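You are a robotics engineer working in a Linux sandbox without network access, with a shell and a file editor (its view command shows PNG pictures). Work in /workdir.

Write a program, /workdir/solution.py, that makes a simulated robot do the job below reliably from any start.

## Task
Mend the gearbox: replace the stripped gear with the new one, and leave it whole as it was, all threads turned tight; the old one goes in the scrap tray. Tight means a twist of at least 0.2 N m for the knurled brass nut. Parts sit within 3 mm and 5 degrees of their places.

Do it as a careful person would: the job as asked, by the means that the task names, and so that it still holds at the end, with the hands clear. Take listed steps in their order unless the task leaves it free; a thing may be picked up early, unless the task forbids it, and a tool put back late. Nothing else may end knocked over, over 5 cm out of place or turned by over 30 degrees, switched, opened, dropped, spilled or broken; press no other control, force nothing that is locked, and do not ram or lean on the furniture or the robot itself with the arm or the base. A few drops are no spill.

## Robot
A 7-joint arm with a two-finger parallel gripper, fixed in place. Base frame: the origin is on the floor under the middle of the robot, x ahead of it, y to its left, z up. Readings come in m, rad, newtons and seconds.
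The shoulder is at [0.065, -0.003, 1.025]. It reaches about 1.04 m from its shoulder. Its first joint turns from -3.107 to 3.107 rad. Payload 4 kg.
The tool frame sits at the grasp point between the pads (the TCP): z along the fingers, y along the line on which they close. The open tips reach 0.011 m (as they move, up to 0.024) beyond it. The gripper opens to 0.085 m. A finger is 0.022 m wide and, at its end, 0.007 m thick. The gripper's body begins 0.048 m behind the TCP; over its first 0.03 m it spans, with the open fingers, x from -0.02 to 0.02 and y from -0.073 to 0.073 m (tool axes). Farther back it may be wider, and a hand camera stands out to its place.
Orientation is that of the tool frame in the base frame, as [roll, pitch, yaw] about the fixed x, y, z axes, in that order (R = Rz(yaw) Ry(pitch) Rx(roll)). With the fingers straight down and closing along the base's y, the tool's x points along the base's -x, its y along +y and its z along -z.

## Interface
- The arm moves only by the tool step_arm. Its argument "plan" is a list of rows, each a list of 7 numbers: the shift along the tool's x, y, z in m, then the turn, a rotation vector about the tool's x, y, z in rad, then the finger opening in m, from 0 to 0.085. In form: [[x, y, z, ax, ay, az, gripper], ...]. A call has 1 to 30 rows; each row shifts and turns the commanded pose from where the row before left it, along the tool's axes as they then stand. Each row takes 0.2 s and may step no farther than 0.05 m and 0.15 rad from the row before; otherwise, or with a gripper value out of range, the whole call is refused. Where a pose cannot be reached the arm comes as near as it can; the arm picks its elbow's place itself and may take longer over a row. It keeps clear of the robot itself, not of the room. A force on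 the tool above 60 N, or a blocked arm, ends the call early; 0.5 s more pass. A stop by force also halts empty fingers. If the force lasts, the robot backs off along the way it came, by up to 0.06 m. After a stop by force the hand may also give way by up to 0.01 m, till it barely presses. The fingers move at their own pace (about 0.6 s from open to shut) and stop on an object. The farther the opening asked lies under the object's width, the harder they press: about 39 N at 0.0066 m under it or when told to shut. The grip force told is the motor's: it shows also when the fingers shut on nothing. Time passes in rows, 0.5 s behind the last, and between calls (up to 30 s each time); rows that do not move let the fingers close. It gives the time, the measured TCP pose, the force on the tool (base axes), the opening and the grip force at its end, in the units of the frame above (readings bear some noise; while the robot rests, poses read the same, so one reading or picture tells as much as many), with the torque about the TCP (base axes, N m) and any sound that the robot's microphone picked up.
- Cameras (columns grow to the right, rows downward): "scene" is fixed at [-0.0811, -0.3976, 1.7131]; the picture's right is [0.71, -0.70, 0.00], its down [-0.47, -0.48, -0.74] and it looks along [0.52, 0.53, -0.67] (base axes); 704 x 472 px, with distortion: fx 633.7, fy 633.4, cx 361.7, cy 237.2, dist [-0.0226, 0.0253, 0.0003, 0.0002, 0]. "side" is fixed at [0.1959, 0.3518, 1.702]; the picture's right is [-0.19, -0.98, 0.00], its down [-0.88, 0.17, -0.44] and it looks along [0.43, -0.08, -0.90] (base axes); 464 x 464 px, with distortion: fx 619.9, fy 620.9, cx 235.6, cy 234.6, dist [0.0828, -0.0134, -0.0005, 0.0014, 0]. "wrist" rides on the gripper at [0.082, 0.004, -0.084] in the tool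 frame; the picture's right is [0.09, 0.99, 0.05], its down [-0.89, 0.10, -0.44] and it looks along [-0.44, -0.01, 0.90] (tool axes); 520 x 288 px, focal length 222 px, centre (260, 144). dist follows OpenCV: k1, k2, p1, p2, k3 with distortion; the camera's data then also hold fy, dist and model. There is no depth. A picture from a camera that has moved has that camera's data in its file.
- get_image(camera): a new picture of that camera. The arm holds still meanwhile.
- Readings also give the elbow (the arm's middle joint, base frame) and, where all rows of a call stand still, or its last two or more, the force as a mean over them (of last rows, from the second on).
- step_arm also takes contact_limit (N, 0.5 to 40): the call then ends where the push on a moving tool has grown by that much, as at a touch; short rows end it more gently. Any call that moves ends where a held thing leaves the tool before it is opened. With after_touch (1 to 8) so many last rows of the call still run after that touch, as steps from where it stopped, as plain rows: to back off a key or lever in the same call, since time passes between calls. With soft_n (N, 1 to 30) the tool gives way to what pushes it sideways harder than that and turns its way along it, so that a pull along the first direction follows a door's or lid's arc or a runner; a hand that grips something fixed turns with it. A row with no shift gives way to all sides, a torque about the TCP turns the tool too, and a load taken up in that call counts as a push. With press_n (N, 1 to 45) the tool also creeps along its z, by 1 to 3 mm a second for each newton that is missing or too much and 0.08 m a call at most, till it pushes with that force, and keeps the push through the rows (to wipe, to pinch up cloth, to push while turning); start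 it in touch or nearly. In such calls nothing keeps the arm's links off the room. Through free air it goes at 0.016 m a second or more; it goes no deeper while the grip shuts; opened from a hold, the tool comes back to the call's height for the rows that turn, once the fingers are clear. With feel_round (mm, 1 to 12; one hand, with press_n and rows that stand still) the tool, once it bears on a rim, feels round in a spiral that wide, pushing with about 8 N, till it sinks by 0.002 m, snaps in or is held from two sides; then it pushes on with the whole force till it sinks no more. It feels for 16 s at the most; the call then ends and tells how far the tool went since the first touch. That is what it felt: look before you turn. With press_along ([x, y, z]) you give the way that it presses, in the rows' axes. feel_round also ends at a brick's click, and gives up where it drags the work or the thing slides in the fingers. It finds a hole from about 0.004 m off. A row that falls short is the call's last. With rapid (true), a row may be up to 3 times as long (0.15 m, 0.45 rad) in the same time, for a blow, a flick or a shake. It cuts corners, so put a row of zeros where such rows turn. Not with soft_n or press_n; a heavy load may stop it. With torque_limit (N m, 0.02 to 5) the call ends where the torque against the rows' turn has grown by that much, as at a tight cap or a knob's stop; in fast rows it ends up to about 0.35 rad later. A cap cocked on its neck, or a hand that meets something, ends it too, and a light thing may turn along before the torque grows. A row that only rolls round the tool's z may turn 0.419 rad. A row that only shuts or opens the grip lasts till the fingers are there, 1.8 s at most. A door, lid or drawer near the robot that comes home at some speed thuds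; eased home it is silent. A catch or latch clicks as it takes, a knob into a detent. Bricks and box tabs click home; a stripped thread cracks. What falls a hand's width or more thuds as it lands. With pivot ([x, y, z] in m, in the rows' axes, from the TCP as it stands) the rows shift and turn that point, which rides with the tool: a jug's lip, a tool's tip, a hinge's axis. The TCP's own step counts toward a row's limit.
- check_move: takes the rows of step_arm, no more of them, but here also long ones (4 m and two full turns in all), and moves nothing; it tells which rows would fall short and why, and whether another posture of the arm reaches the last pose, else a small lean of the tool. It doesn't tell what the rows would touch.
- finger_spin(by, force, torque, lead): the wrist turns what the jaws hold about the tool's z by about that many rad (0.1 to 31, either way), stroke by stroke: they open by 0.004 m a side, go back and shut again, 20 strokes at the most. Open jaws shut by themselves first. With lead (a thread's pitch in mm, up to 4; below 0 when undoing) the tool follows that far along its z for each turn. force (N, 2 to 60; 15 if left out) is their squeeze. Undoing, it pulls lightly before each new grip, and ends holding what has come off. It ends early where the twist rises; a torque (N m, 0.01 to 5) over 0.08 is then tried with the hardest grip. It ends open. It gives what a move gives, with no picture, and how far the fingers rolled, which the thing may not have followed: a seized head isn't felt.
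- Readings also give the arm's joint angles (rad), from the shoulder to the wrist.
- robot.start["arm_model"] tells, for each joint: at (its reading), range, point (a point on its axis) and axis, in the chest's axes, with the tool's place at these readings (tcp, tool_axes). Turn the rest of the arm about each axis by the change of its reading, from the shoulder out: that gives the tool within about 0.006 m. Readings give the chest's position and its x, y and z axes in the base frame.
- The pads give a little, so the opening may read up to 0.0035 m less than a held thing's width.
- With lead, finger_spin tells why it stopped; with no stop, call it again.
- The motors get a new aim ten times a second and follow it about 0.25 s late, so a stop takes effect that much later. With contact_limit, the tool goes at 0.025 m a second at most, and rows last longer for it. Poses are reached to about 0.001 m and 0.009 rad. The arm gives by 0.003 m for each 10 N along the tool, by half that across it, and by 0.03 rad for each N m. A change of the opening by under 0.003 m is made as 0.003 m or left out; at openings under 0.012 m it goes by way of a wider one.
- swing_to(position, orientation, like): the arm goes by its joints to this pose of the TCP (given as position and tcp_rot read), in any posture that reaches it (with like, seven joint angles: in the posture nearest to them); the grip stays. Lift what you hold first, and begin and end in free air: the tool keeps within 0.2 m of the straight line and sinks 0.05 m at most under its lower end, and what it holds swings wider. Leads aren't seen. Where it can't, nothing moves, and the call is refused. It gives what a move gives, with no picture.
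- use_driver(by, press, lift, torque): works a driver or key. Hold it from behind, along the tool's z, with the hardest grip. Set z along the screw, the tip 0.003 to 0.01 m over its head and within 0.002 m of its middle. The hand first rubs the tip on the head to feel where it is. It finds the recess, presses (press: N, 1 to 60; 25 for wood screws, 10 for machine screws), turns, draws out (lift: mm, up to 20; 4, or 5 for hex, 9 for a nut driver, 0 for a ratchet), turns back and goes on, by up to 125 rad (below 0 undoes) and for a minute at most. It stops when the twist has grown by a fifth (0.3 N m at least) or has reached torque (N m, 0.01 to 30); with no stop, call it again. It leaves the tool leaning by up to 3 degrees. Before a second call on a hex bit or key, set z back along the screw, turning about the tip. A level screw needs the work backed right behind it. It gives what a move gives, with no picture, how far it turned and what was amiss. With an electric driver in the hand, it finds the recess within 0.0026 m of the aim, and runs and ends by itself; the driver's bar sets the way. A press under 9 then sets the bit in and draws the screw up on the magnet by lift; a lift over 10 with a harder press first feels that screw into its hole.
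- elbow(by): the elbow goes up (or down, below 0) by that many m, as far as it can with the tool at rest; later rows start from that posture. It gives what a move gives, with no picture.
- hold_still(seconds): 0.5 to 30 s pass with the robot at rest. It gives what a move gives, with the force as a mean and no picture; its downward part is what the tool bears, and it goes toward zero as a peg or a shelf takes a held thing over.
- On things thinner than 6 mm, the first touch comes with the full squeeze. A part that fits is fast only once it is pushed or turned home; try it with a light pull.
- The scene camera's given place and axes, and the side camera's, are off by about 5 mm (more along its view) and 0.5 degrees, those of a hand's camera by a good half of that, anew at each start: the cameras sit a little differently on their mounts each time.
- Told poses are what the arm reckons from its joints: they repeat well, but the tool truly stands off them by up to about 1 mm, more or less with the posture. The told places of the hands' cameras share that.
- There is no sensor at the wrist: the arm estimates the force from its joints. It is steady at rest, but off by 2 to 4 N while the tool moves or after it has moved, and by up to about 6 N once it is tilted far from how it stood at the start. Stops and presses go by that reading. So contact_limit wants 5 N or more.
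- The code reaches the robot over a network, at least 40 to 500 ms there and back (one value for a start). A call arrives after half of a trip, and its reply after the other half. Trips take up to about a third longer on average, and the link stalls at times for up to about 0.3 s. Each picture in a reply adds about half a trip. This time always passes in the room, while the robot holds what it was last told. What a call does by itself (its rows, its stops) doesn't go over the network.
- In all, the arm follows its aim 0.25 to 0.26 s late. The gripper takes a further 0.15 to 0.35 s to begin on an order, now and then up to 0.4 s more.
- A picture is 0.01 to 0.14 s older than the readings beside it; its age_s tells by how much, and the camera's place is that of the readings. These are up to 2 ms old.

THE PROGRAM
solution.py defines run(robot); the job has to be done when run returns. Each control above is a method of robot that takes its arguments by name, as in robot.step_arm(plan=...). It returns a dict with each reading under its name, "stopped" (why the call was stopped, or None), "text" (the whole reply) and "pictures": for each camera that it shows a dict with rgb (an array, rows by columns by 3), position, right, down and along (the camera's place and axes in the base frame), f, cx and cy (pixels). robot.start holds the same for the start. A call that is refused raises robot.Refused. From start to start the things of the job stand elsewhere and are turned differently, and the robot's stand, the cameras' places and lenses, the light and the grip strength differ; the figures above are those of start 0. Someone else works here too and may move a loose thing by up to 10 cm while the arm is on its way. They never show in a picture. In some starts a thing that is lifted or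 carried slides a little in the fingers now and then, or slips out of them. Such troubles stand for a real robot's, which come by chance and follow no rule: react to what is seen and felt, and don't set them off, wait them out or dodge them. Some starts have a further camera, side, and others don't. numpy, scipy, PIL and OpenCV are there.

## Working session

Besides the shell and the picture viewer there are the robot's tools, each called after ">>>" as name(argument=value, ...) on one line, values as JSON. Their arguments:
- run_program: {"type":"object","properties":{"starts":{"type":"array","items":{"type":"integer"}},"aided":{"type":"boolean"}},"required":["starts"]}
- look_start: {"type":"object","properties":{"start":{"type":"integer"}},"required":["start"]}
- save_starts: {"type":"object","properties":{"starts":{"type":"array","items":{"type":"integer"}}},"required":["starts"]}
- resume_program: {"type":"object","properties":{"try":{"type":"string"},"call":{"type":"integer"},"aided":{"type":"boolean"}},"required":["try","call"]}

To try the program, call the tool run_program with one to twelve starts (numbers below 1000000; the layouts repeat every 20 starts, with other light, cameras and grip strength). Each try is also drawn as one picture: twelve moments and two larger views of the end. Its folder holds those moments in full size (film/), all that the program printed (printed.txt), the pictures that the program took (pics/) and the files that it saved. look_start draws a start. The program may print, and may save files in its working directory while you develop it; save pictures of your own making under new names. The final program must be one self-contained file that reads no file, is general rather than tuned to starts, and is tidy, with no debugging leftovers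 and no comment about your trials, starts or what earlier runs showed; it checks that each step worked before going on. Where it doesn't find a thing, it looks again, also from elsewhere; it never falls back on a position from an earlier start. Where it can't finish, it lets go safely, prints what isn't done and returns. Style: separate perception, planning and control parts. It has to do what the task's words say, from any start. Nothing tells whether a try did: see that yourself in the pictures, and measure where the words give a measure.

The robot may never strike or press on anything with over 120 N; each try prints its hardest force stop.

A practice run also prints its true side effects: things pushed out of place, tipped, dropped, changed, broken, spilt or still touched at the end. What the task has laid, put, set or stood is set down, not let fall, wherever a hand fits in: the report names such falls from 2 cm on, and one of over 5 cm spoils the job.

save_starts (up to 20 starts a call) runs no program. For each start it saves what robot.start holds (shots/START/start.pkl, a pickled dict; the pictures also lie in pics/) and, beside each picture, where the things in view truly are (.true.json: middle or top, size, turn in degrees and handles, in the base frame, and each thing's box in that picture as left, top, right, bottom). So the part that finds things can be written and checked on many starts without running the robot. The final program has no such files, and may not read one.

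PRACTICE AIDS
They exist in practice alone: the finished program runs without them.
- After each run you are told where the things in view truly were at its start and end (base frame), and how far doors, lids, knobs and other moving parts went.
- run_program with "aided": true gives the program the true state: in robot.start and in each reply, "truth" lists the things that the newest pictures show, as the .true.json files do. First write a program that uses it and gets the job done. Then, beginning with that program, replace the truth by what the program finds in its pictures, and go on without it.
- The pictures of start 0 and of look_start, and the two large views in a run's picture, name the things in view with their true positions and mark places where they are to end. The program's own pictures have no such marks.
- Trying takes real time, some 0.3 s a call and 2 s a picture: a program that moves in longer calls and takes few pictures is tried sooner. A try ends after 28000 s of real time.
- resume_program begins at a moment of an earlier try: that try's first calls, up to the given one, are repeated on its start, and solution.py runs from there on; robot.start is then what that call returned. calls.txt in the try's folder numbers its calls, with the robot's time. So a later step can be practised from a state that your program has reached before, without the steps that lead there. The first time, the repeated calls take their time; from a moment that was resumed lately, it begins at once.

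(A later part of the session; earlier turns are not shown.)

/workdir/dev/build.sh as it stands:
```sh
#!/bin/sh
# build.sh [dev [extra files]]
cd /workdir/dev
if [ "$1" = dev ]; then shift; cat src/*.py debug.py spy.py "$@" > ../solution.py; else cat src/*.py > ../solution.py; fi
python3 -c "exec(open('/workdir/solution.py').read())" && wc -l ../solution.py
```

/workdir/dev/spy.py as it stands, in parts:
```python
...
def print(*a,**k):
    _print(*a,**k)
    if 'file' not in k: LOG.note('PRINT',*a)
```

```bash
cd /workdir && sed -n 900,1400p solution.py
```

```text
        behind = sample((kinds * picture.usable).astype(np.uint8), picture.project(self.voxels),
                        cv2.INTER_NEAREST)
        self.votes += [behind == kind for kind in (1, 2, 3)]

    def note_obstacle(self, part, place):
        """Remember that a part met something on its way down to the bench."""
        x, y, z = np.moveaxis(place.to_local(self.voxels), -1, 0)
        self.votes[0][(np.abs(x) < part.half[0]) & (np.abs(y) < 0.02) & (z < 0)] = 1000

    def cells(self, points):
        """The indices of the maps' cells under some points."""
        found = np.clip((points[..., :2] - self.corner) // self.CELL, 0, self.size - 1).astype(int)
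        return found[..., 0], found[..., 1]

    def _as_cells(self, columns):
        return cv2.resize(columns.astype(np.float32), (self.size,) * 2, interpolation=cv2.INTER_NEAREST)

    def known_heights(self, without):
        heights = np.full((self.size,) * 2, self.table, np.float32)
        for corners in sorted(self.solids(without), key=lambda solid: solid[:, 2].max()):
            outline = cv2.convexHull(np.column_stack(self.cells(corners)[::-1]).astype(np.int32))
            cv2.fillConvexPoly(heights, outline, float(corners[:, 2].max()))
        return heights

    def other_heights(self):
        """How high the space reaches that the pictures have not shown to be empty."""
        views = self.votes.sum(axis=0)
        taken = np.where(views == 0, 0.15, np.where(self.votes[0] > 0.75 * views, 1.0, -2.5))
        columns = np.pad(taken, ((0, 0), (0, 0), (1, 0))).cumsum(axis=2).argmax(axis=2)
        return self._as_cells(self.table + self.LAYER * ndimage.median_filter(columns, 3))

    def bare_mat(self):
        """The cells of the one stretch of bare mat on which the gearbox stands."""
        unknown, _, bare = self.votes[..., 0]
        patches = ndimage.label(ndimage.binary_opening(bare > unknown))[0]
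        near = np.linalg.norm(self.voxels[:, :, 0] - self.gearbox.origin, axis=2) < 0.17
        return self._as_cells(patches == 1 + np.bincount(patches[near], minlength=2)[1:].argmax()) > 0


# ======================================================================================
# Planning: what the arm reaches, and where the hand fits
# ======================================================================================

def filled(block, counts):
    """Points spread through a block of 2 x 2 x 2 corners."""
    shares = [np.linspace([1, 0], [0, 1], count) for count in counts]
    return np.einsum("ai,bj,ck,ijkx->abcx", *shares, block).reshape(-1, 3)


@lru_cache(maxsize=64)
def finger_points(opening):
    return np.vstack([filled(block, (3, 4, 5)) for block in finger_blocks(opening)])


def wrist_points(camera):
    """Points on the wrist and on all that stands out from it, in the tool's frame."""
    wrist = [raised(circle(0.046, 16), z) for z in np.arange(-0.36, -0.07, 0.02)]
    sides = np.linspace(-0.022, 0.022, 4)
    fittings = [camera.to_world(grid(sides, sides, [-0.03, 0.004])),
                grid([0.07, 0.095], 2 * sides, [-0.19, -0.15]), grid([-0.068], sides, [-0.15, -0.11])]
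    return np.vstack(wrist + [points.reshape(-1, 3) for points in fittings])


class Linkage:
    """The arm's kinematics, and the bounds within which the hand stays."""
    HAND_LENGTH, ARM_LENGTH = 0.31, 0.722  # from the wrist to the TCP, and to the shoulder at most
    MOST_ROLL, LEAST_BEND = 2.7, 0.3  # of the wrist, which would flip over if it came straight

    def __init__(self, start, camera):
        model = start["arm_model"]
        chest = Frame(np.array(start["chest position"], float), np.array(start["chest axes"]).T)
        self.rest, self.limits = np.array(model["at"]), np.array(model["range"]) + [0.05, -0.05]
        self.limits[5, 0] = self.LEAST_BEND
        self.points, self.axes = chest.to_world(model["point"]), model["axis"] @ chest.axes.T
        self.tool = pose_in(start)
        self.shoulder = at_height(self.points[0], self.points[1, 2])
        self.wrist = wrist_points(camera)
        self.gearbox = None  # once it is found, it tells where the wall is

    def hand(self, opening):
        return np.vstack([finger_points(opening), self.wrist])

    def azimuth(self, point):
        return bearing(point - self.shoulder)

    def yaw_and_lean(self, pose):
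        """A pose's attitude, with the yaw counted as the wrist would roll to it."""
        lean = arc(-UP, pose.axes[:, 2])
        unrolled = self.azimuth(pose.origin) - np.pi
        return unrolled + wrap(bearing(turn(-lean) @ -pose.axes[:, 0]) - unrolled), lean

    def between(self, start, end, step, roll):
        """Poses along the straight way to an end, at most a step and a roll apart."""
        (yaw0, lean0), (yaw1, lean1) = self.yaw_and_lean(start), self.yaw_and_lean(end)
        count = 1 + int(max(np.linalg.norm(end.origin - start.origin) / step,
                            (abs(yaw1 - yaw0) + np.linalg.norm(lean1 - lean0)) / roll))
        way = np.linspace([*start.origin, yaw0, *lean0], [*end.origin, yaw1, *lean1], count + 1)
        return [Frame(row[:3], attitude(row[3], row[4:])) for row in way[1:]]

    def overstep(self, pose):
        """By how much the hand would come too near to the wall."""
        if self.gearbox is None:
            return 0.0
        points = self.gearbox.to_local(pose.to_world(self.hand(0.04)))
        return max(WALL_SIDE_LIMIT - points[:, 0].min() * self.gearbox.scale, 0.0)

    def pulled_in(self, pose):
        """A pose, drawn back from the wall, and towards the robot if the arm is too short for it."""
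        if self.gearbox is not None:
            pose = pose.shifted(self.overstep(pose) * self.gearbox.axes[:, 0])
        wrist = pose.to_world([0, 0, -self.HAND_LENGTH]) - self.shoulder
        excess = np.hypot(*wrist[:2]) - np.sqrt(max(self.ARM_LENGTH ** 2 - wrist[2] ** 2, 0.01))
        return pose.shifted(-max(excess, 0) * unit(at_height(wrist, 0)))

    def _forward(self, joints):
        link, points, axes = Frame(np.zeros(3)), [], []
        for point, axis, angle in zip(self.points, self.axes, joints - self.rest):
            points.append(link.to_world(point))
            axes.append(link.axes @ axis)
            link = link.carrying(Frame(point - turn(axis * angle) @ point, turn(axis * angle)))
        tool = link.carrying(self.tool)
        return tool, np.hstack([np.cross(axes, tool.origin - points), axes]).T

    def posture(self, pose):
        """Joint angles that reach a pose with the elbow up, or None."""
        azimuth = self.azimuth(pose.origin)
        roll = np.pi - azimuth + self.yaw_and_lean(pose)[0]
        joints = np.array([azimuth, 0.8, 0.0, 1.2, 0.0, 1.15, roll])
        for _ in range(60):
            tool, slopes = self._forward(joints)
            miss = np.concatenate([pose.origin - tool.origin, turn_between(tool.axes, pose.axes)])
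            if np.abs(miss).max() < 5e-4:
                inside = np.all((joints > self.limits[:, 0]) & (joints < self.limits[:, 1]))
                return joints if inside and abs(roll) < self.MOST_ROLL else None
            slopes[:, 2] = 0
            joints = joints + np.clip(np.linalg.solve(slopes.T @ slopes + 1e-4 * np.eye(7),
                                                      slopes.T @ miss), -0.3, 0.3)
        return None


class Room:
    """Height maps of the bench with one part taken out, each grown sideways by a margin."""
    KNOWN_MARGINS, OTHER_MARGINS = (0.002, 0.005, 0.010), (0.004, 0.016)

    def __init__(self, bench, without=None):
        self.cells = bench.cells
        self.known = self._grown(bench.known_heights(without), self.KNOWN_MARGINS)
        self.other = self._grown(bench.other_heights(), self.OTHER_MARGINS)

    @staticmethod
    def _grown(heights, margins):
        return [cv2.dilate(heights, disc(round(margin / Bench.CELL))) for margin in margins]

    def depth(self, points, heights):
        """How far points would have to rise to get out of a map."""
        return float((heights[self.cells(points)] - points[:, 2]).max())

    def crowding(self, points):
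        """A cost that grows with the number of points close to anything."""
        cells = self.cells(points)
        counts = [np.sum(heights[cells] > points[:, 2]) for heights in self.known[1:] + self.other]
        return float(np.sqrt(counts) @ [0.4, 0.1, 0.4, 0.1])


@dataclass(frozen=True)
class Grasp:
    """A part between the pads."""
    part: Part
    place: Frame  # in the tool's frame
    width: float

    @property
    def loose(self):
        return min(self.width + 0.014, WIDE_OPEN)

    @property
    def tight(self):
        return max(self.width - 0.009, 0.0)

    @property
    def slant(self):
        """The angle between the part's axis and the fingers."""
        return np.pi - self.place.tilt

    @property
    def square(self):
        return self.slant < 0.06 and abs(self.place.origin[0]) < 0.003

    @property
    def least_tilt(self):
        """How near to upright the hand can set the part down, leaning as far as it may."""
        x, y, _ = self.place.axes[:, 2]
        most = MOST_SIDE_LEAN if abs(y) > abs(x) else MOST_BACK_LEAN if x > 0 else MOST_CAMERA_LEAN
        return max(self.slant - most - 0.01, 0.0)

    @property
    def points(self):
        return self.place.to_world(np.vstack([self.part.shape.edges[:, 0], self.part.shape.corners]))

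    def pose_for(self, place):
        """The tool's pose at which the part is at a place."""
        return place.carrying(self.place.inverse)

    def touching_down(self, axes):
        """The tool's pose that has the part so turned over the origin, with nothing below z = 0."""
        pose = self.pose_for(Frame(np.zeros(3), axes))
        points = np.vstack([self.points, finger_points(self.width), finger_points(self.loose)])
        return pose.shifted(-pose.to_world(points)[:, 2].min() * UP)


# The tool may lean far with the camera up, but little towards the camera or a finger.
MOST_BACK_LEAN, MOST_CAMERA_LEAN, MOST_SIDE_LEAN = np.radians([60, 30, 36])
FINGER_GAP = 0.0015  # between the fingertips and whatever is under them


class Planner:
    """Chooses the tool's poses for looking, grasping, setting down and travelling."""

    def __init__(self, linkage, camera):
        self.linkage, self.camera = linkage, camera
        self.doubted = []  # poses at which the fingers got no hold

    def viewpoint(self, target, height, yaw, right=0.0, down=-0.15):
        """The pose at a height from which a target shows at given slopes from the camera's axis.

        The camera is turned away from the wall if there is no room for it at the given yaw.
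        """
        for axes in (attitude(yaw), attitude(yaw - np.pi / 2)):
            camera = Frame(np.zeros(3), axes).carrying(self.camera)
            ray = camera.axes @ [right, down, 1]
            eye = target - ray * (target[2] - height - camera.origin[2]) / ray[2]
            pose = Frame(eye - camera.origin, axes)
            if self.linkage.overstep(pose) < 0.015:
                break
        return self.linkage.pulled_in(pose)

    def clear_height(self, room, poses, opening, grasp=None):
        """The lowest height of the TCP at which the hand and its load clear everything."""
        points = self.linkage.hand(opening)
        if grasp is not None:
            points = np.vstack([points, grasp.points])
        return max(pose.origin[2] + gap + room.depth(pose.to_world(points), heights)
                   for pose in poses
                   for heights, gap in ((room.known[-1], 0.010), (room.other[-1], 0.015)))

    def _cheapest(self, room, options, handy_yaw):
        """Of (cost, pose, grasp) options, the pose and grasp that suit best, or None for both."""
        options = [(cost + self._effort(pose, handy_yaw), pose, grasp) for cost, pose, grasp in options]
        best_cost, best = np.inf, (None, None)
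        for cost, pose, grasp in sorted(options, key=lambda option: option[0]):
            if cost >= best_cost:
                break
            above = pose.shifted(0.04 * UP)
            if apart(self.linkage.pulled_in(above).origin, above.origin) > 0:
                continue
            points = pose.to_world(self.linkage.hand(grasp.loose))
            cost += room.crowding(points)
            if (cost < best_cost and room.depth(points, room.known[0]) < 0.001
                    and self.linkage.posture(pose) is not None):
                best_cost, best = cost, (pose, grasp)
        return best

    def _effort(self, pose, handy_yaw):
        """A cost for leaning the hand, for rolling it away from a yaw, and for repeating a failure."""
        yaw, lean = self.linkage.yaw_and_lean(pose)
        repeats = sum(apart(pose.origin, other.origin) < 0.01 and np.abs(pose.axes - other.axes).max() < 0.4
                      for other in self.doubted)
        return 0.25 * abs(yaw - handy_yaw) + np.linalg.norm(lean) + 0.5 * repeats

    def work_yaw(self, gearbox):
        """The tool's yaw along the gearbox, taken from the end that rolls the wrist least."""
        sideways = self.linkage.azimuth(gearbox.origin) - 2.0
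        return sideways + wrap(gearbox.yaw - sideways, np.pi)

    def view_yaw(self, bench, part, point):
        """The tool's yaw at which nothing known hides a part from the camera, if there is one."""
        heights, climb = bench.known_heights(part), np.arange(0.005, 0.08, 0.005)[:, None]

        def hidden(yaw):
            sight = point + climb * UP - (0.012 + 0.65 * climb) * heading(yaw)
            return np.any(heights[bench.cells(sight)] > sight[:, 2])

        return min(self.work_yaw(bench.gearbox) - np.arange(3) * np.pi / 2, key=hidden)

    def _grasp_attitudes(self, place, hold, bench):
        if hold.closing is None:
            axis = place.axes[:, 2]
            level = np.cross(UP, axis) if abs(axis[2]) < 0.97 else bench.gearbox.axes[:, 1]
            first = unit(level - axis * (level @ axis))
            closings = [turn(angle * axis) @ first for angle in np.arange(24) * np.pi / 12]
        else:
            closings = [place.axes[:, hold.closing], -place.axes[:, hold.closing]]
        for closing in closings:
            if abs(closing[2]) <= np.sin(MOST_SIDE_LEAN):
                down = unit(closing * closing[2] - UP)
                for pitch in np.radians([-30, -20, -10, 0, 10, 20, 30, 45, 60]):
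                    yield turn(pitch * closing) @ np.column_stack([np.cross(closing, down), closing, down])

    @staticmethod
    def _pads_on(room, place, hold, axes, slide):
        """The pose that has the pads on a hold as deep as there is room, and the share they cover."""
        width = hold.width * place.scale
        tip, across = tip_reach(width), place.axes[:, 1 if hold.closing == 2 else 2]
        middle, beside = place.to_world(hold.height * UP), slide * np.cross(across, axes[:, 1])
        downhill = np.clip(-1.5 * axes[2, 0], -1, 1)  # a leaning pad takes the part with its lower corner
        on_pad = [0.007 * downhill, 0, tip - 0.007 + 0.0025 * abs(downhill)]
        pose = Frame(middle + beside - axes @ on_pad, axes)

        points, side = pose.to_world(finger_points(width)), np.sign(hold.height - hold.shoulder)
        into_part = np.max(side * (hold.shoulder - place.to_local(points)[:, 2])) * place.scale
        if into_part > 0 and side * place.axes[2, 2] < 0.55:
            return pose, 0.0
        pose = pose.shifted(max(0, FINGER_GAP + max(into_part, room.depth(points, room.known[0]))) * UP)
        touch = middle if hold.closing is None else middle + beside
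        x, _, z = pose.to_local(touch + np.linspace(-0.0045, 0.0045, 19)[:, None] * across).T
        return pose, np.mean((np.abs(x) < PAD_HALF_WIDTH) & (z < tip))

    def grasp(self, bench, room, part):
        """The pose and grasp with which to take a part from where it lies."""
        place, options = bench.places[part], []
        for hold in part.holds:
            for axes, slide in product(self._grasp_attitudes(place, hold, bench), hold.slides):
                pose, cover = self._pads_on(room, place, hold, axes, slide)
                if cover > 0.35:
                    grasp = Grasp(part, place.within(pose), hold.width * place.scale)
                    insecure = 2 * (1 - cover) + 10 * grasp.width + 4 * bool(slide) + 20 * abs(slide)
                    options.append((insecure + grasp.slant + 8 * grasp.least_tilt, pose, grasp))
        return self._cheapest(room, options, self.work_yaw(bench.gearbox))

    def _uprights(self, bench, grasp):
        """A held part's attitudes that are as upright as its grasp allows, all the way round."""
        for yaw in bench.gearbox.yaw + np.arange(12) * np.pi / 6:
            hanging = attitude(yaw) @ grasp.place.axes
            righting = unit(arc(hanging[:, 2], UP)) * (grasp.slant - grasp.least_tilt)
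            yield turn(righting) @ hanging

    def parking(self, bench, room, grasp, handy_yaw):
        """The pose that lays a held part on bare mat near the gearbox, or None."""
        free = bench.bare_mat() & (room.known[0] < bench.table + 0.001)
        leeway = ndimage.distance_transform_edt(free) * bench.CELL
        steps = np.arange(-0.26, 0.26, 0.02)
        offsets = grid(steps, steps, [0]).reshape(-1, 3)
        spots = offsets @ bench.gearbox.axes.T + at_height(bench.gearbox.origin, bench.table)
        out = np.linalg.norm((spots - self.linkage.shoulder)[:, :2], axis=1)
        awkwardness = (3 * np.linalg.norm(offsets, axis=1) + 10 * np.maximum(out - 0.6, 0)
                       + 15 * np.maximum(WALL_SIDE_LIMIT + 0.19 - offsets[:, 0], 0))
        options = []
        for axes in self._uprights(bench, grasp):
            outline = spots[:, None] + grasp.part.shape.edges[::3, 0] @ axes.T
            margin = leeway[bench.cells(outline)].min(axis=1)
            costs = awkwardness + 20 * np.maximum(0.07 - margin, 0)
            pose = grasp.touching_down(axes)
            options += [(costs[k], pose.shifted(spots[k]), grasp)
                        for k in np.argsort(costs + 100 * (margin < 0.012))[:40] if margin[k] >= 0.012]
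        return self._cheapest(room, options, handy_yaw)[0]

    def scrapping(self, bench, room, grasp, handy_yaw):
        """The pose that lays a held gear in the tray, aslant if the tray is far out, or None."""
        floor = bench.places[TRAY].to_world([0, 0, TRAY_FLOOR])
        outward = heading(self.linkage.azimuth(floor))
        options = []
        for yaw, lean in product(np.arange(12) * np.pi / 6, (0, 0.1, 0.2, 0.3, 0.42)):
            axes = attitude(bench.gearbox.yaw + yaw, lean * np.cross(outward, UP))
            pose = grasp.touching_down(axes @ grasp.place.axes)
            options += [(2 * lean + 20 * inward, pose.shifted(floor - inward * outward), grasp)
                        for inward in (0, 0.01)]
        return self._cheapest(room, options, handy_yaw)[0]

    def seating(self, bench, room, grasp):
        """The pose at which a held part is at its seat, or None."""
        seat = seat_of(grasp.part, bench.gearbox)
        options = [(0, grasp.pose_for(seat.spun(yaw)), grasp)
                   for yaw in np.arange(0, 2 * np.pi - 0.01, grasp.part.period or np.pi / 12)]
        return self._cheapest(room, options, self.work_yaw(bench.gearbox))[0]
# ======================================================================================
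# Control: moving the arm and the fingers
# ======================================================================================

HOVER = 0.025
TOUCH = 6  # N
TIGHTENING_TWIST = 0.35  # N m, well over the 0.2 that is asked for, as the reading is coarse
THREAD_PITCH = 1.0  # mm


class Mishap(Exception):
    """Something went wrong that another attempt may put right."""


class Unfinished(Exception):
    """A step can't be brought to its end."""


class Arm:
    """Keeps the commanded pose, the measured one and what the fingers hold."""

    def __init__(self, robot, linkage):
        self.robot, self.linkage = robot, linkage
        self.opening = WIDE_OPEN
        self.grasp = None
        self._read(robot.start)
        self.aim = self.pose

    def _read(self, reply):
        self.pose, self.width = pose_in(reply), reply["gripper_width"]
        self.joints = np.array(reply["joint angles"])
        self.stop = reply["stopped"] or ("out of reach" if "out of reach" in reply["text"] else "")

    def _call(self, control, **arguments):
        try:
            self._read(control(**arguments))
        except self.robot.Refused as refusal:
            raise Mishap(f"a move was refused: {refusal}") from refusal
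        self.aim = self.pose

    @property
    def yaw(self):
        return self.linkage.yaw_and_lean(self.aim)[0]

    @property
    def holding(self):
        return (self.grasp is not None and "left the tool" not in self.stop
                and -0.006 < self.width - self.grasp.width < 0.004)

    def _check_grasp(self):
        if self.grasp is not None and not self.holding:
            raise Mishap(f"the {self.grasp.part.name} is not between the pads")

    def _rows(self, way):
        """Rows along some poses, rounded as the robot takes them, and the pose where they end."""
        rows, pose = [], self.aim
        for waypoint in way:
            step = waypoint.within(pose)
            shift, rotation = step.origin.round(4), turn_between(np.eye(3), step.axes).round(3)
            rows.append([*shift.tolist(), *rotation.tolist(), round(float(self.opening), 4)])
            pose = pose.carrying(Frame(shift, turn(rotation)))
        return rows, pose

    def move(self, goal, step=0.035, **options):
        """Go straight to a pose. Returns False if a touch ended the move before that."""
        way = self.aim.way_to(goal, step, angle=0.14)
        line = unit(goal.origin - self.aim.origin)
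        for first in range(0, len(way), 30):
            rows, end = self._rows(way[first:first + 30])
            self._call(self.robot.step_arm, plan=rows, **options)
            if not self.stop:
                self.aim = end
                if "press_n" not in options and np.linalg.norm(self.pose.origin - end.origin) > 0.008:
                    self.stop = "the hand is held back"
            elif "row's line" in self.stop:
                self.aim = goal.shifted(line * (line @ (self.pose.origin - goal.origin)))
            self._check_grasp()
            if self.stop and "contact_limit" not in options:
                raise Mishap(f"a move was cut short: {self.stop}")
            if self.stop:
                return False
        return True

    def feel_to(self, goal, force=TOUCH):
        return self.move(goal, step=0.003, contact_limit=force)

    def swing(self, goal):
        """Go to a pose by the joints, into the posture with the elbow up; failing that, by rows."""
        posture = self.linkage.posture(goal)
        try:
            if posture is None:
                raise Mishap("no such posture reaches the pose")
            self._call(self.robot.swing_to, position=goal.origin.tolist(), like=posture.tolist(),
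                       orientation=Rotation.from_matrix(goal.axes).as_euler("xyz").tolist())
        except Mishap:
            self.move(goal)
            return
        self._check_grasp()
        if self.stop:
            raise Mishap(f"a swing was cut short: {self.stop}")
        self.aim = goal

    def cross(self, goal):
        """Go straight to a pose through free air, in stages that each end with the elbow up."""
        for stage in map(self.linkage.pulled_in, self.linkage.between(self.aim, goal, 1.0, roll=0.9)):
            self.move(stage)
            self.swing(stage)

    def set_fingers(self, opening):
        self.opening = opening
        self.move(self.aim)

    def close_on(self, grasp):
        self.grasp = grasp
        self.set_fingers(grasp.tight)

    def let_go(self):
        """Open the fingers and draw them back; a hand that leans sideways first makes room for that."""
        grasp, self.grasp = self.grasp, None
        dip = abs(self.aim.axes[2, 1]) * (grasp.loose - grasp.width) / 2
        if dip > 0.001:
            self.move(self.aim.shifted(dip * UP))
        self.set_fingers(grasp.loose)
        self.move(self.aim.shifted(-HOVER * self.aim.axes[:, 2]), step=0.008)

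    def feel_round(self):
        """Press the held part down and search sideways until it sinks."""
```

```bash
cd /workdir && sed -n 1400,1840p solution.py
```

```text
        """Press the held part down and search sideways until it sinks."""
        self._call(self.robot.step_arm, plan=self._rows([self.aim] * 10)[0], press_n=8, feel_round=3)
        self._check_grasp()

    def press_and_turn(self, angle, force):
        self.move(self.aim.spun(angle), press_n=force)
        self.aim = replace(self.aim, origin=at_height(self.aim.origin, self.pose.origin[2]))

    def start_thread(self):
        """Turn the held nut under a light push. Returns whether it then resists a light pull."""
        self.press_and_turn(-1.3, force=5)
        start = self.aim
        self.move(start.shifted(0.007 * UP), step=0.001, contact_limit=15)
        caught = self.pose.origin[2] < start.origin[2] + 0.0012
        self.move(start.shifted(0.001 * UP), step=0.002)
        return caught

    def _spin(self, **arguments):
        """Spin a nut until something ends that. Returns what it was."""
        for _ in range(6):
            self._call(self.robot.finger_spin, **arguments)
            if self.stop:
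                break
        return self.stop

    def _unwind(self, lift):
        """After a spin, lift the hand, roll it back from the end of its range and raise the elbow."""
        self.feel_to(self.aim.shifted(lift * UP), force=25)
        self.move(self.pose.spun(np.clip(self.joints[6], -0.7, 0.7) - self.joints[6]))
        self._call(self.robot.elbow, by=0.2)

    def unscrew(self, grasp):
        """Spin a nut off its thread, and keep hold of it."""
        came_off = "come off" in self._spin(by=-31.0, force=40, lead=-THREAD_PITCH)
        self.opening = grasp.tight if came_off else grasp.loose
        self._unwind(lift=0.01)
        if not came_off:
            raise Mishap("the nut did not come off in the fingers")
        self.close_on(grasp)

    def tighten(self):
        """Spin the held nut down, and let go of it. Returns whether the full twist was reached."""
        self.opening, self.grasp = self.grasp.loose, None
        ending = self._spin(by=31.0, force=20, lead=THREAD_PITCH, torque=TIGHTENING_TWIST)
        self._unwind(lift=HOVER)
        return "rose to the torque" in ending


# ======================================================================================
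# The job
# ======================================================================================

ATTEMPTS = 12
# Where the gearbox is pictured from to calibrate the camera: along, across, above, and the turn.
CALIBRATION_VIEWS = ((0.03, -0.04, 0.11, 0), (0, 0.025, 0.06, 0.85), (0, -0.025, 0.06, -1.7),
                     (0, 0, 0.06, 0))
# The points of the bench that are pictured for its map: along, across, and the camera's turn.
SURVEY_VIEWS = ((0.1, 0.04, 0), (0.28, 0.04, 0), (0.28, -0.12, 0), (0.06, -0.15, 0), (-0.08, -0.1, 0),
                (-0.17, -0.08, -1.57), (-0.14, 0.08, -1.57), (0.02, 0.1, -1.57), (0.2, 0.12, -1.57))
# Where a thing shows in close pictures, as slopes from the camera's axis: right and down.
CLOSE_VIEWS = ((-0.15, -0.3), (0.4, -0.05), (-0.2, 0.1))


class Mender:
    """Looks, plans and moves in turn, and checks what came of each step."""

    def __init__(self, robot):
        self.camera = WristCamera(robot)
        self.linkage = Linkage(robot.start, self.camera.on_tool)
        self.arm = Arm(robot, self.linkage)
        self.planner = Planner(self.linkage, self.camera.on_tool)
        self.overview_height = self.linkage.shoulder[2] + 0.04
        self.bench = None
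        self.tumbled = set()  # parts that may lie any way up
        self.missed_at = []  # a part that is found again at such a point is just hard to make out
        self.nut_tight = False

    # ---- looking ----

    def picture(self):
        return self.camera.picture(self.arm.width)

    def search_for_gearbox(self):
        """Picture one stretch of the bench after another, from three places, until the gearbox shows."""
        shoulder = self.linkage.shoulder
        levels = shoulder[2] + np.arange(-0.4, -0.1, 0.012)
        for radius, middle in ((0.58, 0.27), (0.5, 0.32), (0.62, 0.2), (0.58, -0.27), (0.58, -0.8)):
            pictures = []
            for azimuth in middle + np.array([-0.17, 0, 0.17]):
                station = at_height(shoulder + radius * heading(azimuth), self.overview_height)
                self.arm.swing(Frame(station, attitude(azimuth - np.pi)))
                pictures.append(self.picture())
            gearbox = find_gearbox(pictures, shoulder + radius * heading(middle), 0.4, levels)
            if gearbox is not None:
                return gearbox
        raise Unfinished("the gearbox is nowhere to be seen")

    def measure_gearbox(self):
        """Find the gearbox, and calibrate the camera on it by close pictures and a touch."""
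        arm, rough = self.arm, self.search_for_gearbox()
        self.linkage.gearbox = rough
        yaw = self.planner.work_yaw(rough)
        over = Frame(rough.origin, turn(yaw * UP))
        stations = [self.linkage.pulled_in(Frame(over.to_world(offset), attitude(yaw + roll)))
                    for *offset, roll in CALIBRATION_VIEWS]
        arm.cross(self.linkage.pulled_in(stations[0].raised_to(self.overview_height)))
        pictures = []
        for station in stations:
            arm.cross(station)
            pictures.append(self.picture())
        rough = find_gearbox(pictures, rough.origin, 0.12,
                             rough.origin[2] + np.arange(-0.03, 0.03, 0.005)) or rough

        above = Frame(rough.origin + 0.055 * UP, attitude(yaw))
        arm.opening = 0.0
        arm.move(above, step=0.002)
        if arm.move(above.shifted(-0.03 * UP), step=0.002, contact_limit=TOUCH):
            raise Unfinished("there is no nut where the pictures show it")
        nut_top = arm.pose.origin[2] - tip_reach(0)
        arm.move(above)

        score, gearbox, self.camera.mount = fit_gearbox(pictures, rough, nut_top)
        if score < FOUND:
            raise Unfinished("the gearbox can't be made out from close by")
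        self.camera.balance = colour_balance(pictures, gearbox)
        self.bench, self.linkage.gearbox = Bench(gearbox), gearbox

    def survey(self, spread=1.0):
        """Pictures of the bench round the gearbox, from high above."""
        yaw = self.planner.work_yaw(self.bench.gearbox)
        ground = Frame(at_height(self.bench.gearbox.origin, self.bench.table), turn(yaw * UP), spread)
        self.rise(self.overview_height)
        self.arm.opening = WIDE_OPEN
        pictures = []
        for along, across, roll in SURVEY_VIEWS:
            point = ground.to_world([along, across, 0])
            self.arm.cross(self.planner.viewpoint(point, self.overview_height, yaw + roll))
            pictures.append(self.picture())
        return pictures

    def look_at(self, part, point, distance, count):
        """Pictures, from different sides, of a point where a part may be, as near as the room allows."""
        room, yaw = Room(self.bench), self.planner.view_yaw(self.bench, part, point)
        pictures = []
        for right, down in CLOSE_VIEWS[:count]:
            pose = self.planner.viewpoint(point, point[2] + distance, yaw, right, down)
            while pose.origin[2] < min(self.planner.clear_height(room, [pose], WIDE_OPEN),
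                                       self.overview_height):
                pose = self.planner.viewpoint(point, pose.origin[2] + 0.015, yaw, right, down)
            self.travel(pose, WIDE_OPEN)
            pictures.append(self.picture())
        return pictures

    def take_stock(self):
        """Map the bench, and make sure that the new gear and the tray are there."""
        bench, pictures = self.bench, self.survey()
        for part in (TRAY, NEW_GEAR):
            place = locate(part, pictures, bench.gearbox.origin, 0.45, bench)
            if place is not None:
                bench.places[part] = place
        for picture in pictures:
            bench.note(picture)
        for part in (TRAY, NEW_GEAR):
            if part not in bench.places:
                self.find(part)

    def leads(self, part):
        """Where a part may be: at its last place, or else where ever wider looks suggest."""
        bench = self.bench
        if part in bench.places:
            yield bench.places[part].origin
            for distance in (0.19, 0.13):
                middle = bench.places[part].origin
                pictures = self.look_at(part, middle, distance, 3)
                yield from worth_a_look(part, pictures, middle, 0.2, bench)
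        for spread in (0.85, 1.5):
            yield from worth_a_look(part, self.survey(spread), bench.gearbox.origin, 0.45, bench)

    def find(self, part):
        """See from close by where a part is now."""
        bench, fallen = self.bench, part in self.tumbled
        for lead in self.leads(part):
            for _ in range(3):
                pictures = self.look_at(part, lead, 0.12 if part is TRAY else 0.08, 3 if fallen else 2)
                place = on_stud(part, pictures, bench.gearbox) if bench.may_be_on_stud(part) else None
                place = place or locate(part, pictures, lead, 0.13, bench, fallen)
                if place is None:
                    break
                bench.update(part, place, pictures)
                if apart(place.origin, lead) < 0.04:
                    return
                lead = place.origin
            fallen = True
        raise Unfinished(f"the {part.name} is nowhere to be seen")

    def track(self, part):
        """Take a last look at a part under the hand, to see that it is still there, and just where."""
        known = self.bench.places[part]
        place = tracked(part, self.picture(), known)
        if place is None and all(apart(known.origin, point) > 0.004 for point in self.missed_at):
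            self.missed_at.append(known.origin)
            raise Mishap(f"the {part.name} seems to have been moved")
        self.bench.places[part] = place or known

    def shift_of_load(self):
        """How far along the pads the held part lies from where it should, or None if it is not seen."""
        picture, grasp = self.picture(), self.arm.grasp
        tool = self.camera.tool_in(picture)
        return shift_in_hand(grasp.part, picture, tool, tool.carrying(grasp.place))

    # ---- moving things ----

    def rise(self, height):
        if height > self.arm.aim.origin[2] + 0.001:
            self.arm.move(self.linkage.pulled_in(self.arm.aim.raised_to(height)), step=0.025)

    def travel(self, goal, opening=None):
        """Go up, across and down to a pose; empty fingers take the given opening on the way."""
        arm = self.arm
        room = Room(self.bench, arm.grasp and arm.grasp.part)
        width = opening or arm.width
        way = map(self.linkage.pulled_in, self.linkage.between(arm.aim, goal, step=0.015, roll=0.15))
        height = min(max(self.planner.clear_height(room, [arm.aim], arm.width, arm.grasp),
                         self.planner.clear_height(room, way, width, arm.grasp)), self.overview_height)
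        self.rise(height)
        if opening not in (None, arm.opening):
            arm.set_fingers(opening)
        arm.cross(self.linkage.pulled_in(goal.raised_to(height)))
        if height > goal.origin[2]:
            clear = min(self.planner.clear_height(room, [goal], arm.width, arm.grasp), height)
            arm.move(self.linkage.pulled_in(goal.raised_to(clear)), step=0.02)
            if clear > goal.origin[2] and not arm.feel_to(goal):
                raise Mishap("the hand met something on its way down")

    def take(self, part):
        """Grip a part and lift it free."""
        arm, bench = self.arm, self.bench
        pose, grasp = self.planner.grasp(bench, Room(bench, part), part)
        if pose is None:
            raise Mishap(f"the hand can't get at the {part.name}")
        self.travel(pose.shifted(HOVER * UP), grasp.loose)
        mounted = bench.is_on_stud(part)
        if not mounted:
            self.track(part)
            pose = grasp.pose_for(bench.places[part])
        self.planner.doubted.append(pose)
        arm.feel_to(pose)
        if arm.pose.origin[2] > pose.origin[2] + 0.003:
            raise Mishap(f"the fingers can't get down round the {part.name}")

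        # Closing pads centre the part between them.
        offset = arm.pose.to_local(bench.places[part].origin) * [1, 0, 1]
        grasp = replace(grasp, place=replace(grasp.place, origin=offset))
        if part is NUT and mounted and bench.rise_over_seat(NUT) < THREAD_TOP + 0.002:
            self.nut_tight = False
            arm.unscrew(grasp)
        else:
            arm.close_on(grasp)
            arm.grasp = replace(grasp, place=grasp.place.shifted([self.shift_of_load() or 0, 0, 0]))
        self.planner.doubted.pop()
        self.lift_free()

    def lift_free(self):
        """Draw the held part up off the stud or the bench; let go of it if it is stuck."""
        arm, bench, part = self.arm, self.bench, self.arm.grasp.part
        bench.places[part] = arm.pose.carrying(arm.grasp.place)
        depth = bench.entry_height(part) - bench.rise_over_seat(part) if bench.is_on_stud(part) else 0
        if not arm.feel_to(arm.aim.shifted((max(depth, 0) + 0.008) * UP), force=25):
            self.release()
            raise Mishap(f"the {part.name} is stuck")

    def release(self):
        """Let go of the held part, and note where that was."""
        arm, part = self.arm, self.arm.grasp.part
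        place = self.bench.places[part] = arm.pose.carrying(arm.grasp.place)
        if place.tilt > 0.2:
            self.tumbled.add(part)
        else:
            self.tumbled.discard(part)
        arm.let_go()

    def lower_to(self, pose):
        """Lower the held part until it bears. Returns whether that was about where it should."""
        self.arm.move(pose.shifted(-0.008 * UP), step=0.002, contact_limit=TOUCH)
        return self.arm.pose.origin[2] < pose.origin[2] + 0.008

    def park(self):
        """Lay the held part on the mat, as upright as the grasp allows."""
        arm, bench, grasp = self.arm, self.bench, self.arm.grasp
        for _ in range(3):
            pose = self.planner.parking(bench, Room(bench, grasp.part), grasp, arm.yaw)
            if pose is None:
                break
            self.travel(pose.shifted(0.016 * UP))
            if self.lower_to(pose):
                self.release()
                return
            bench.note_obstacle(grasp.part, arm.pose.carrying(grasp.place))
        raise Unfinished(f"there is no room to lay down the {grasp.part.name}")

    def scrap(self):
        """Lay the held gear in the tray."""
        arm, bench = self.arm, self.bench
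        pose = self.planner.scrapping(bench, Room(bench, OLD_GEAR), arm.grasp, arm.yaw)
        if pose is None:
            raise Mishap("the hand can't get at the tray")
        self.travel(pose.shifted(0.03 * UP))
        self.track(TRAY)
        if not self.lower_to(pose):
            raise Mishap("the gear met something above the tray's floor")
        self.release()

    def thread_on(self, rest=0.0):
        """Lower the held part over the stud, to a height above its seat."""
        arm, bench, part = self.arm, self.bench, self.arm.grasp.part
        if not arm.grasp.square:
            raise Mishap(f"the {part.name} has to be gripped anew, squarely")
        pose = self.planner.seating(bench, Room(bench, part), arm.grasp)
        if pose is None:
            raise Mishap(f"the {part.name} can't be fitted as it is held")
        self.travel(pose.shifted((bench.entry_height(part) + 0.012) * UP))
        shift = self.shift_of_load()
        if shift is None or abs(shift) > 0.0012:
            raise Mishap(f"the {part.name} has slid in the fingers")
        bottom = pose.origin[2] + rest
        for twist in (0.05, -0.1, 0.17, -0.24, None):
            arm.feel_to(replace(arm.aim, origin=at_height(arm.aim.origin, bottom - 0.005)), force=8)
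            short = arm.pose.origin[2] - bottom
            if short < 0.0035:
                return
            if twist and part is NEW_GEAR and short < 0.012:  # its teeth stand on the others'
                arm.press_and_turn(twist, force=10)
            elif twist:
                arm.feel_round()
        raise Mishap(f"the {part.name} doesn't go down over the stud")

    def fit(self):
        self.thread_on()
        self.release()

    def screw_on(self):
        arm, bench = self.arm, self.bench
        self.thread_on(rest=THREAD_TOP)
        if not (arm.start_thread() or arm.start_thread()):
            raise Mishap("the nut's thread doesn't catch")
        bench.places[NUT] = seat_of(NUT, bench.gearbox)
        self.nut_tight = arm.tighten()

    def free_hand(self):
        """After a mishap: lay down what is still held. Returns whether it was dropped instead."""
        arm = self.arm
        for _ in range(3):
            if arm.holding:
                with suppress(Mishap):
                    self.lift_free()
                    self.park()
        if arm.holding:
            raise Unfinished(f"the {arm.grasp.part.name} can't be laid down")
        if arm.grasp is None:
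            return False
        part, held = arm.grasp.part, arm.pose.carrying(arm.grasp.place)
        self.release()
        ground = Room(self.bench, part).known[0][self.bench.cells(held.origin)]
        self.bench.places[part] = lying_on(part, held, ground)
        self.tumbled.add(part)
        return True

    def bring(self, part, deliver, arrived, look_first=True):
        """Take a part and deliver it, until it is seen to have arrived."""
        dropped = False
        for attempt in range(ATTEMPTS):
            try:
                if part is OLD_GEAR:
                    self.find(TRAY)
                if attempt or look_first:
                    self.find(part)
                    if arrived(part) and (self.bench.is_parked(part) or not dropped):
                        return
                dropped = False
                self.take(part)
                deliver()
            except Mishap as mishap:
                print(f"Trying again: {mishap}.")
                dropped = self.free_hand()
        raise Unfinished(f"the {part.name} didn't get there in {ATTEMPTS} attempts")

    def withdraw(self):
        """Set down whatever is still held, and take the hand clear."""
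        arm = self.arm
        with suppress(Mishap, Unfinished):
            self.free_hand()
        with suppress(Mishap):
            if arm.holding:
                arm.feel_to(replace(arm.aim, origin=at_height(arm.aim.origin, self.bench.table)))
                self.release()
        arm.grasp = None
        with suppress(Mishap):
            self.rise(self.overview_height)

    # ---- the steps ----

    def open_up(self):
        for part in (NUT, BRIDGE):
            self.bring(part, self.park, self.bench.is_parked, look_first=False)

    def scrap_old_gear(self):
        self.bring(OLD_GEAR, self.scrap, self.bench.is_in_tray,
                   look_first=not self.bench.is_seated(OLD_GEAR))

    def fit_new_gear(self):
        self.bring(NEW_GEAR, self.fit, self.bench.is_seated)

    def fit_bridge(self):
        self.bring(BRIDGE, self.fit, self.bench.is_seated)

    def fit_nut(self):
        self.bring(NUT, self.screw_on, lambda nut: self.nut_tight and self.bench.is_seated(nut))


def run(robot):
    mender = Mender(robot)
    steps = [("find the gearbox", mender.measure_gearbox),
             ("find the new gear and the tray", mender.take_stock),
             ("take off the nut and the bridge", mender.open_up),
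             ("put the stripped gear in the tray", mender.scrap_old_gear),
             ("fit the new gear", mender.fit_new_gear),
             ("put the bridge back", mender.fit_bridge),
             ("screw the nut tight", mender.fit_nut),
             ("see that the stripped gear is still in the tray", mender.scrap_old_gear)]
    try:
        while steps:
            steps[0][1]()
            steps.pop(0)
        print("Done: the gearbox is mended and the stripped gear lies in the tray.")
    except (Mishap, Unfinished) as trouble:
        print(f"Stopped, as {trouble}. Not done: {'; '.join(name for name, _ in steps)}.")
    finally:
        mender.withdraw()
```

```bash
cd /workdir && tail -c 200 dev/src/30_planning.py | cat -A | tail -3; printf '\n\n' >> dev/src/30_planning.py; dev/build.sh; python3 - <<'E'
import ast,re,collections
s=open('/workdir/solution.py').read()
t=ast.parse(s)
defs=[]
for n in ast.walk(t):
    if isinstance(n,(ast.FunctionDef,ast.ClassDef)): defs.append(n.name)
    elif isinstance(n,ast.Name) and isinstance(n.ctx,ast.Store): defs.append(n.id)
    elif isinstance(n,ast.Attribute) and isinstance(n.ctx,ast.Store): defs.append(n.attr)
    elif isinstance(n,(ast.Import,ast.ImportFrom)): defs+= [a.asname or a.name for a in n.names]
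    elif isinstance(n,ast.arg): defs.append(n.arg)
used=set()
for n in ast.walk(t):
    if isinstance(n,ast.Name) and isinstance(n.ctx,ast.Load): used.add(n.id)
    elif isinstance(n,ast.Attribute) and isinstance(n.ctx,ast.Load): used.add(n.attr)
print(sorted(set(defs)-used))
# per function unused locals/args
for f in ast.walk(t):
    if isinstance(f,ast.FunctionDef):
        st={n.id for n in ast.walk(f) if isinstance(n,ast.Name) and isinstance(n.ctx,ast.Store)}|{a.arg for a in f.args.args}
        ld={n.id for n in ast.walk(f) if isinstance(n,ast.Name) and isinstance(n.ctx,ast.Load)}
        u=st-ld-{'_','self'}
        if u: print(f.name,u)
print(re.findall(r'.*(?:truth|open\(|pickle|debug|start \d|trial|run \d).*',s))
E
grep -n -B3 -A3 '^# Control' solution.py
```

```text
or(seat.spun(yaw)), grasp)$
                   for yaw in np.arange(0, 2 * np.pi - 0.01, grasp.part.period or np.pi / 12)]$
        return self._cheapest(room, options, self.work_yaw(bench.gearbox))[0]$
1839 ../solution.py
['_', '__init__', 'run']
['        def misses(trial):', '            frames = [frame for _, frame in arrange(trial)]']
1274-
1275-
1276-# ======================================================================================
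1277:# Control: moving the arm and the fingers
1278-# ======================================================================================
1279-
1280-HOVER = 0.025
```

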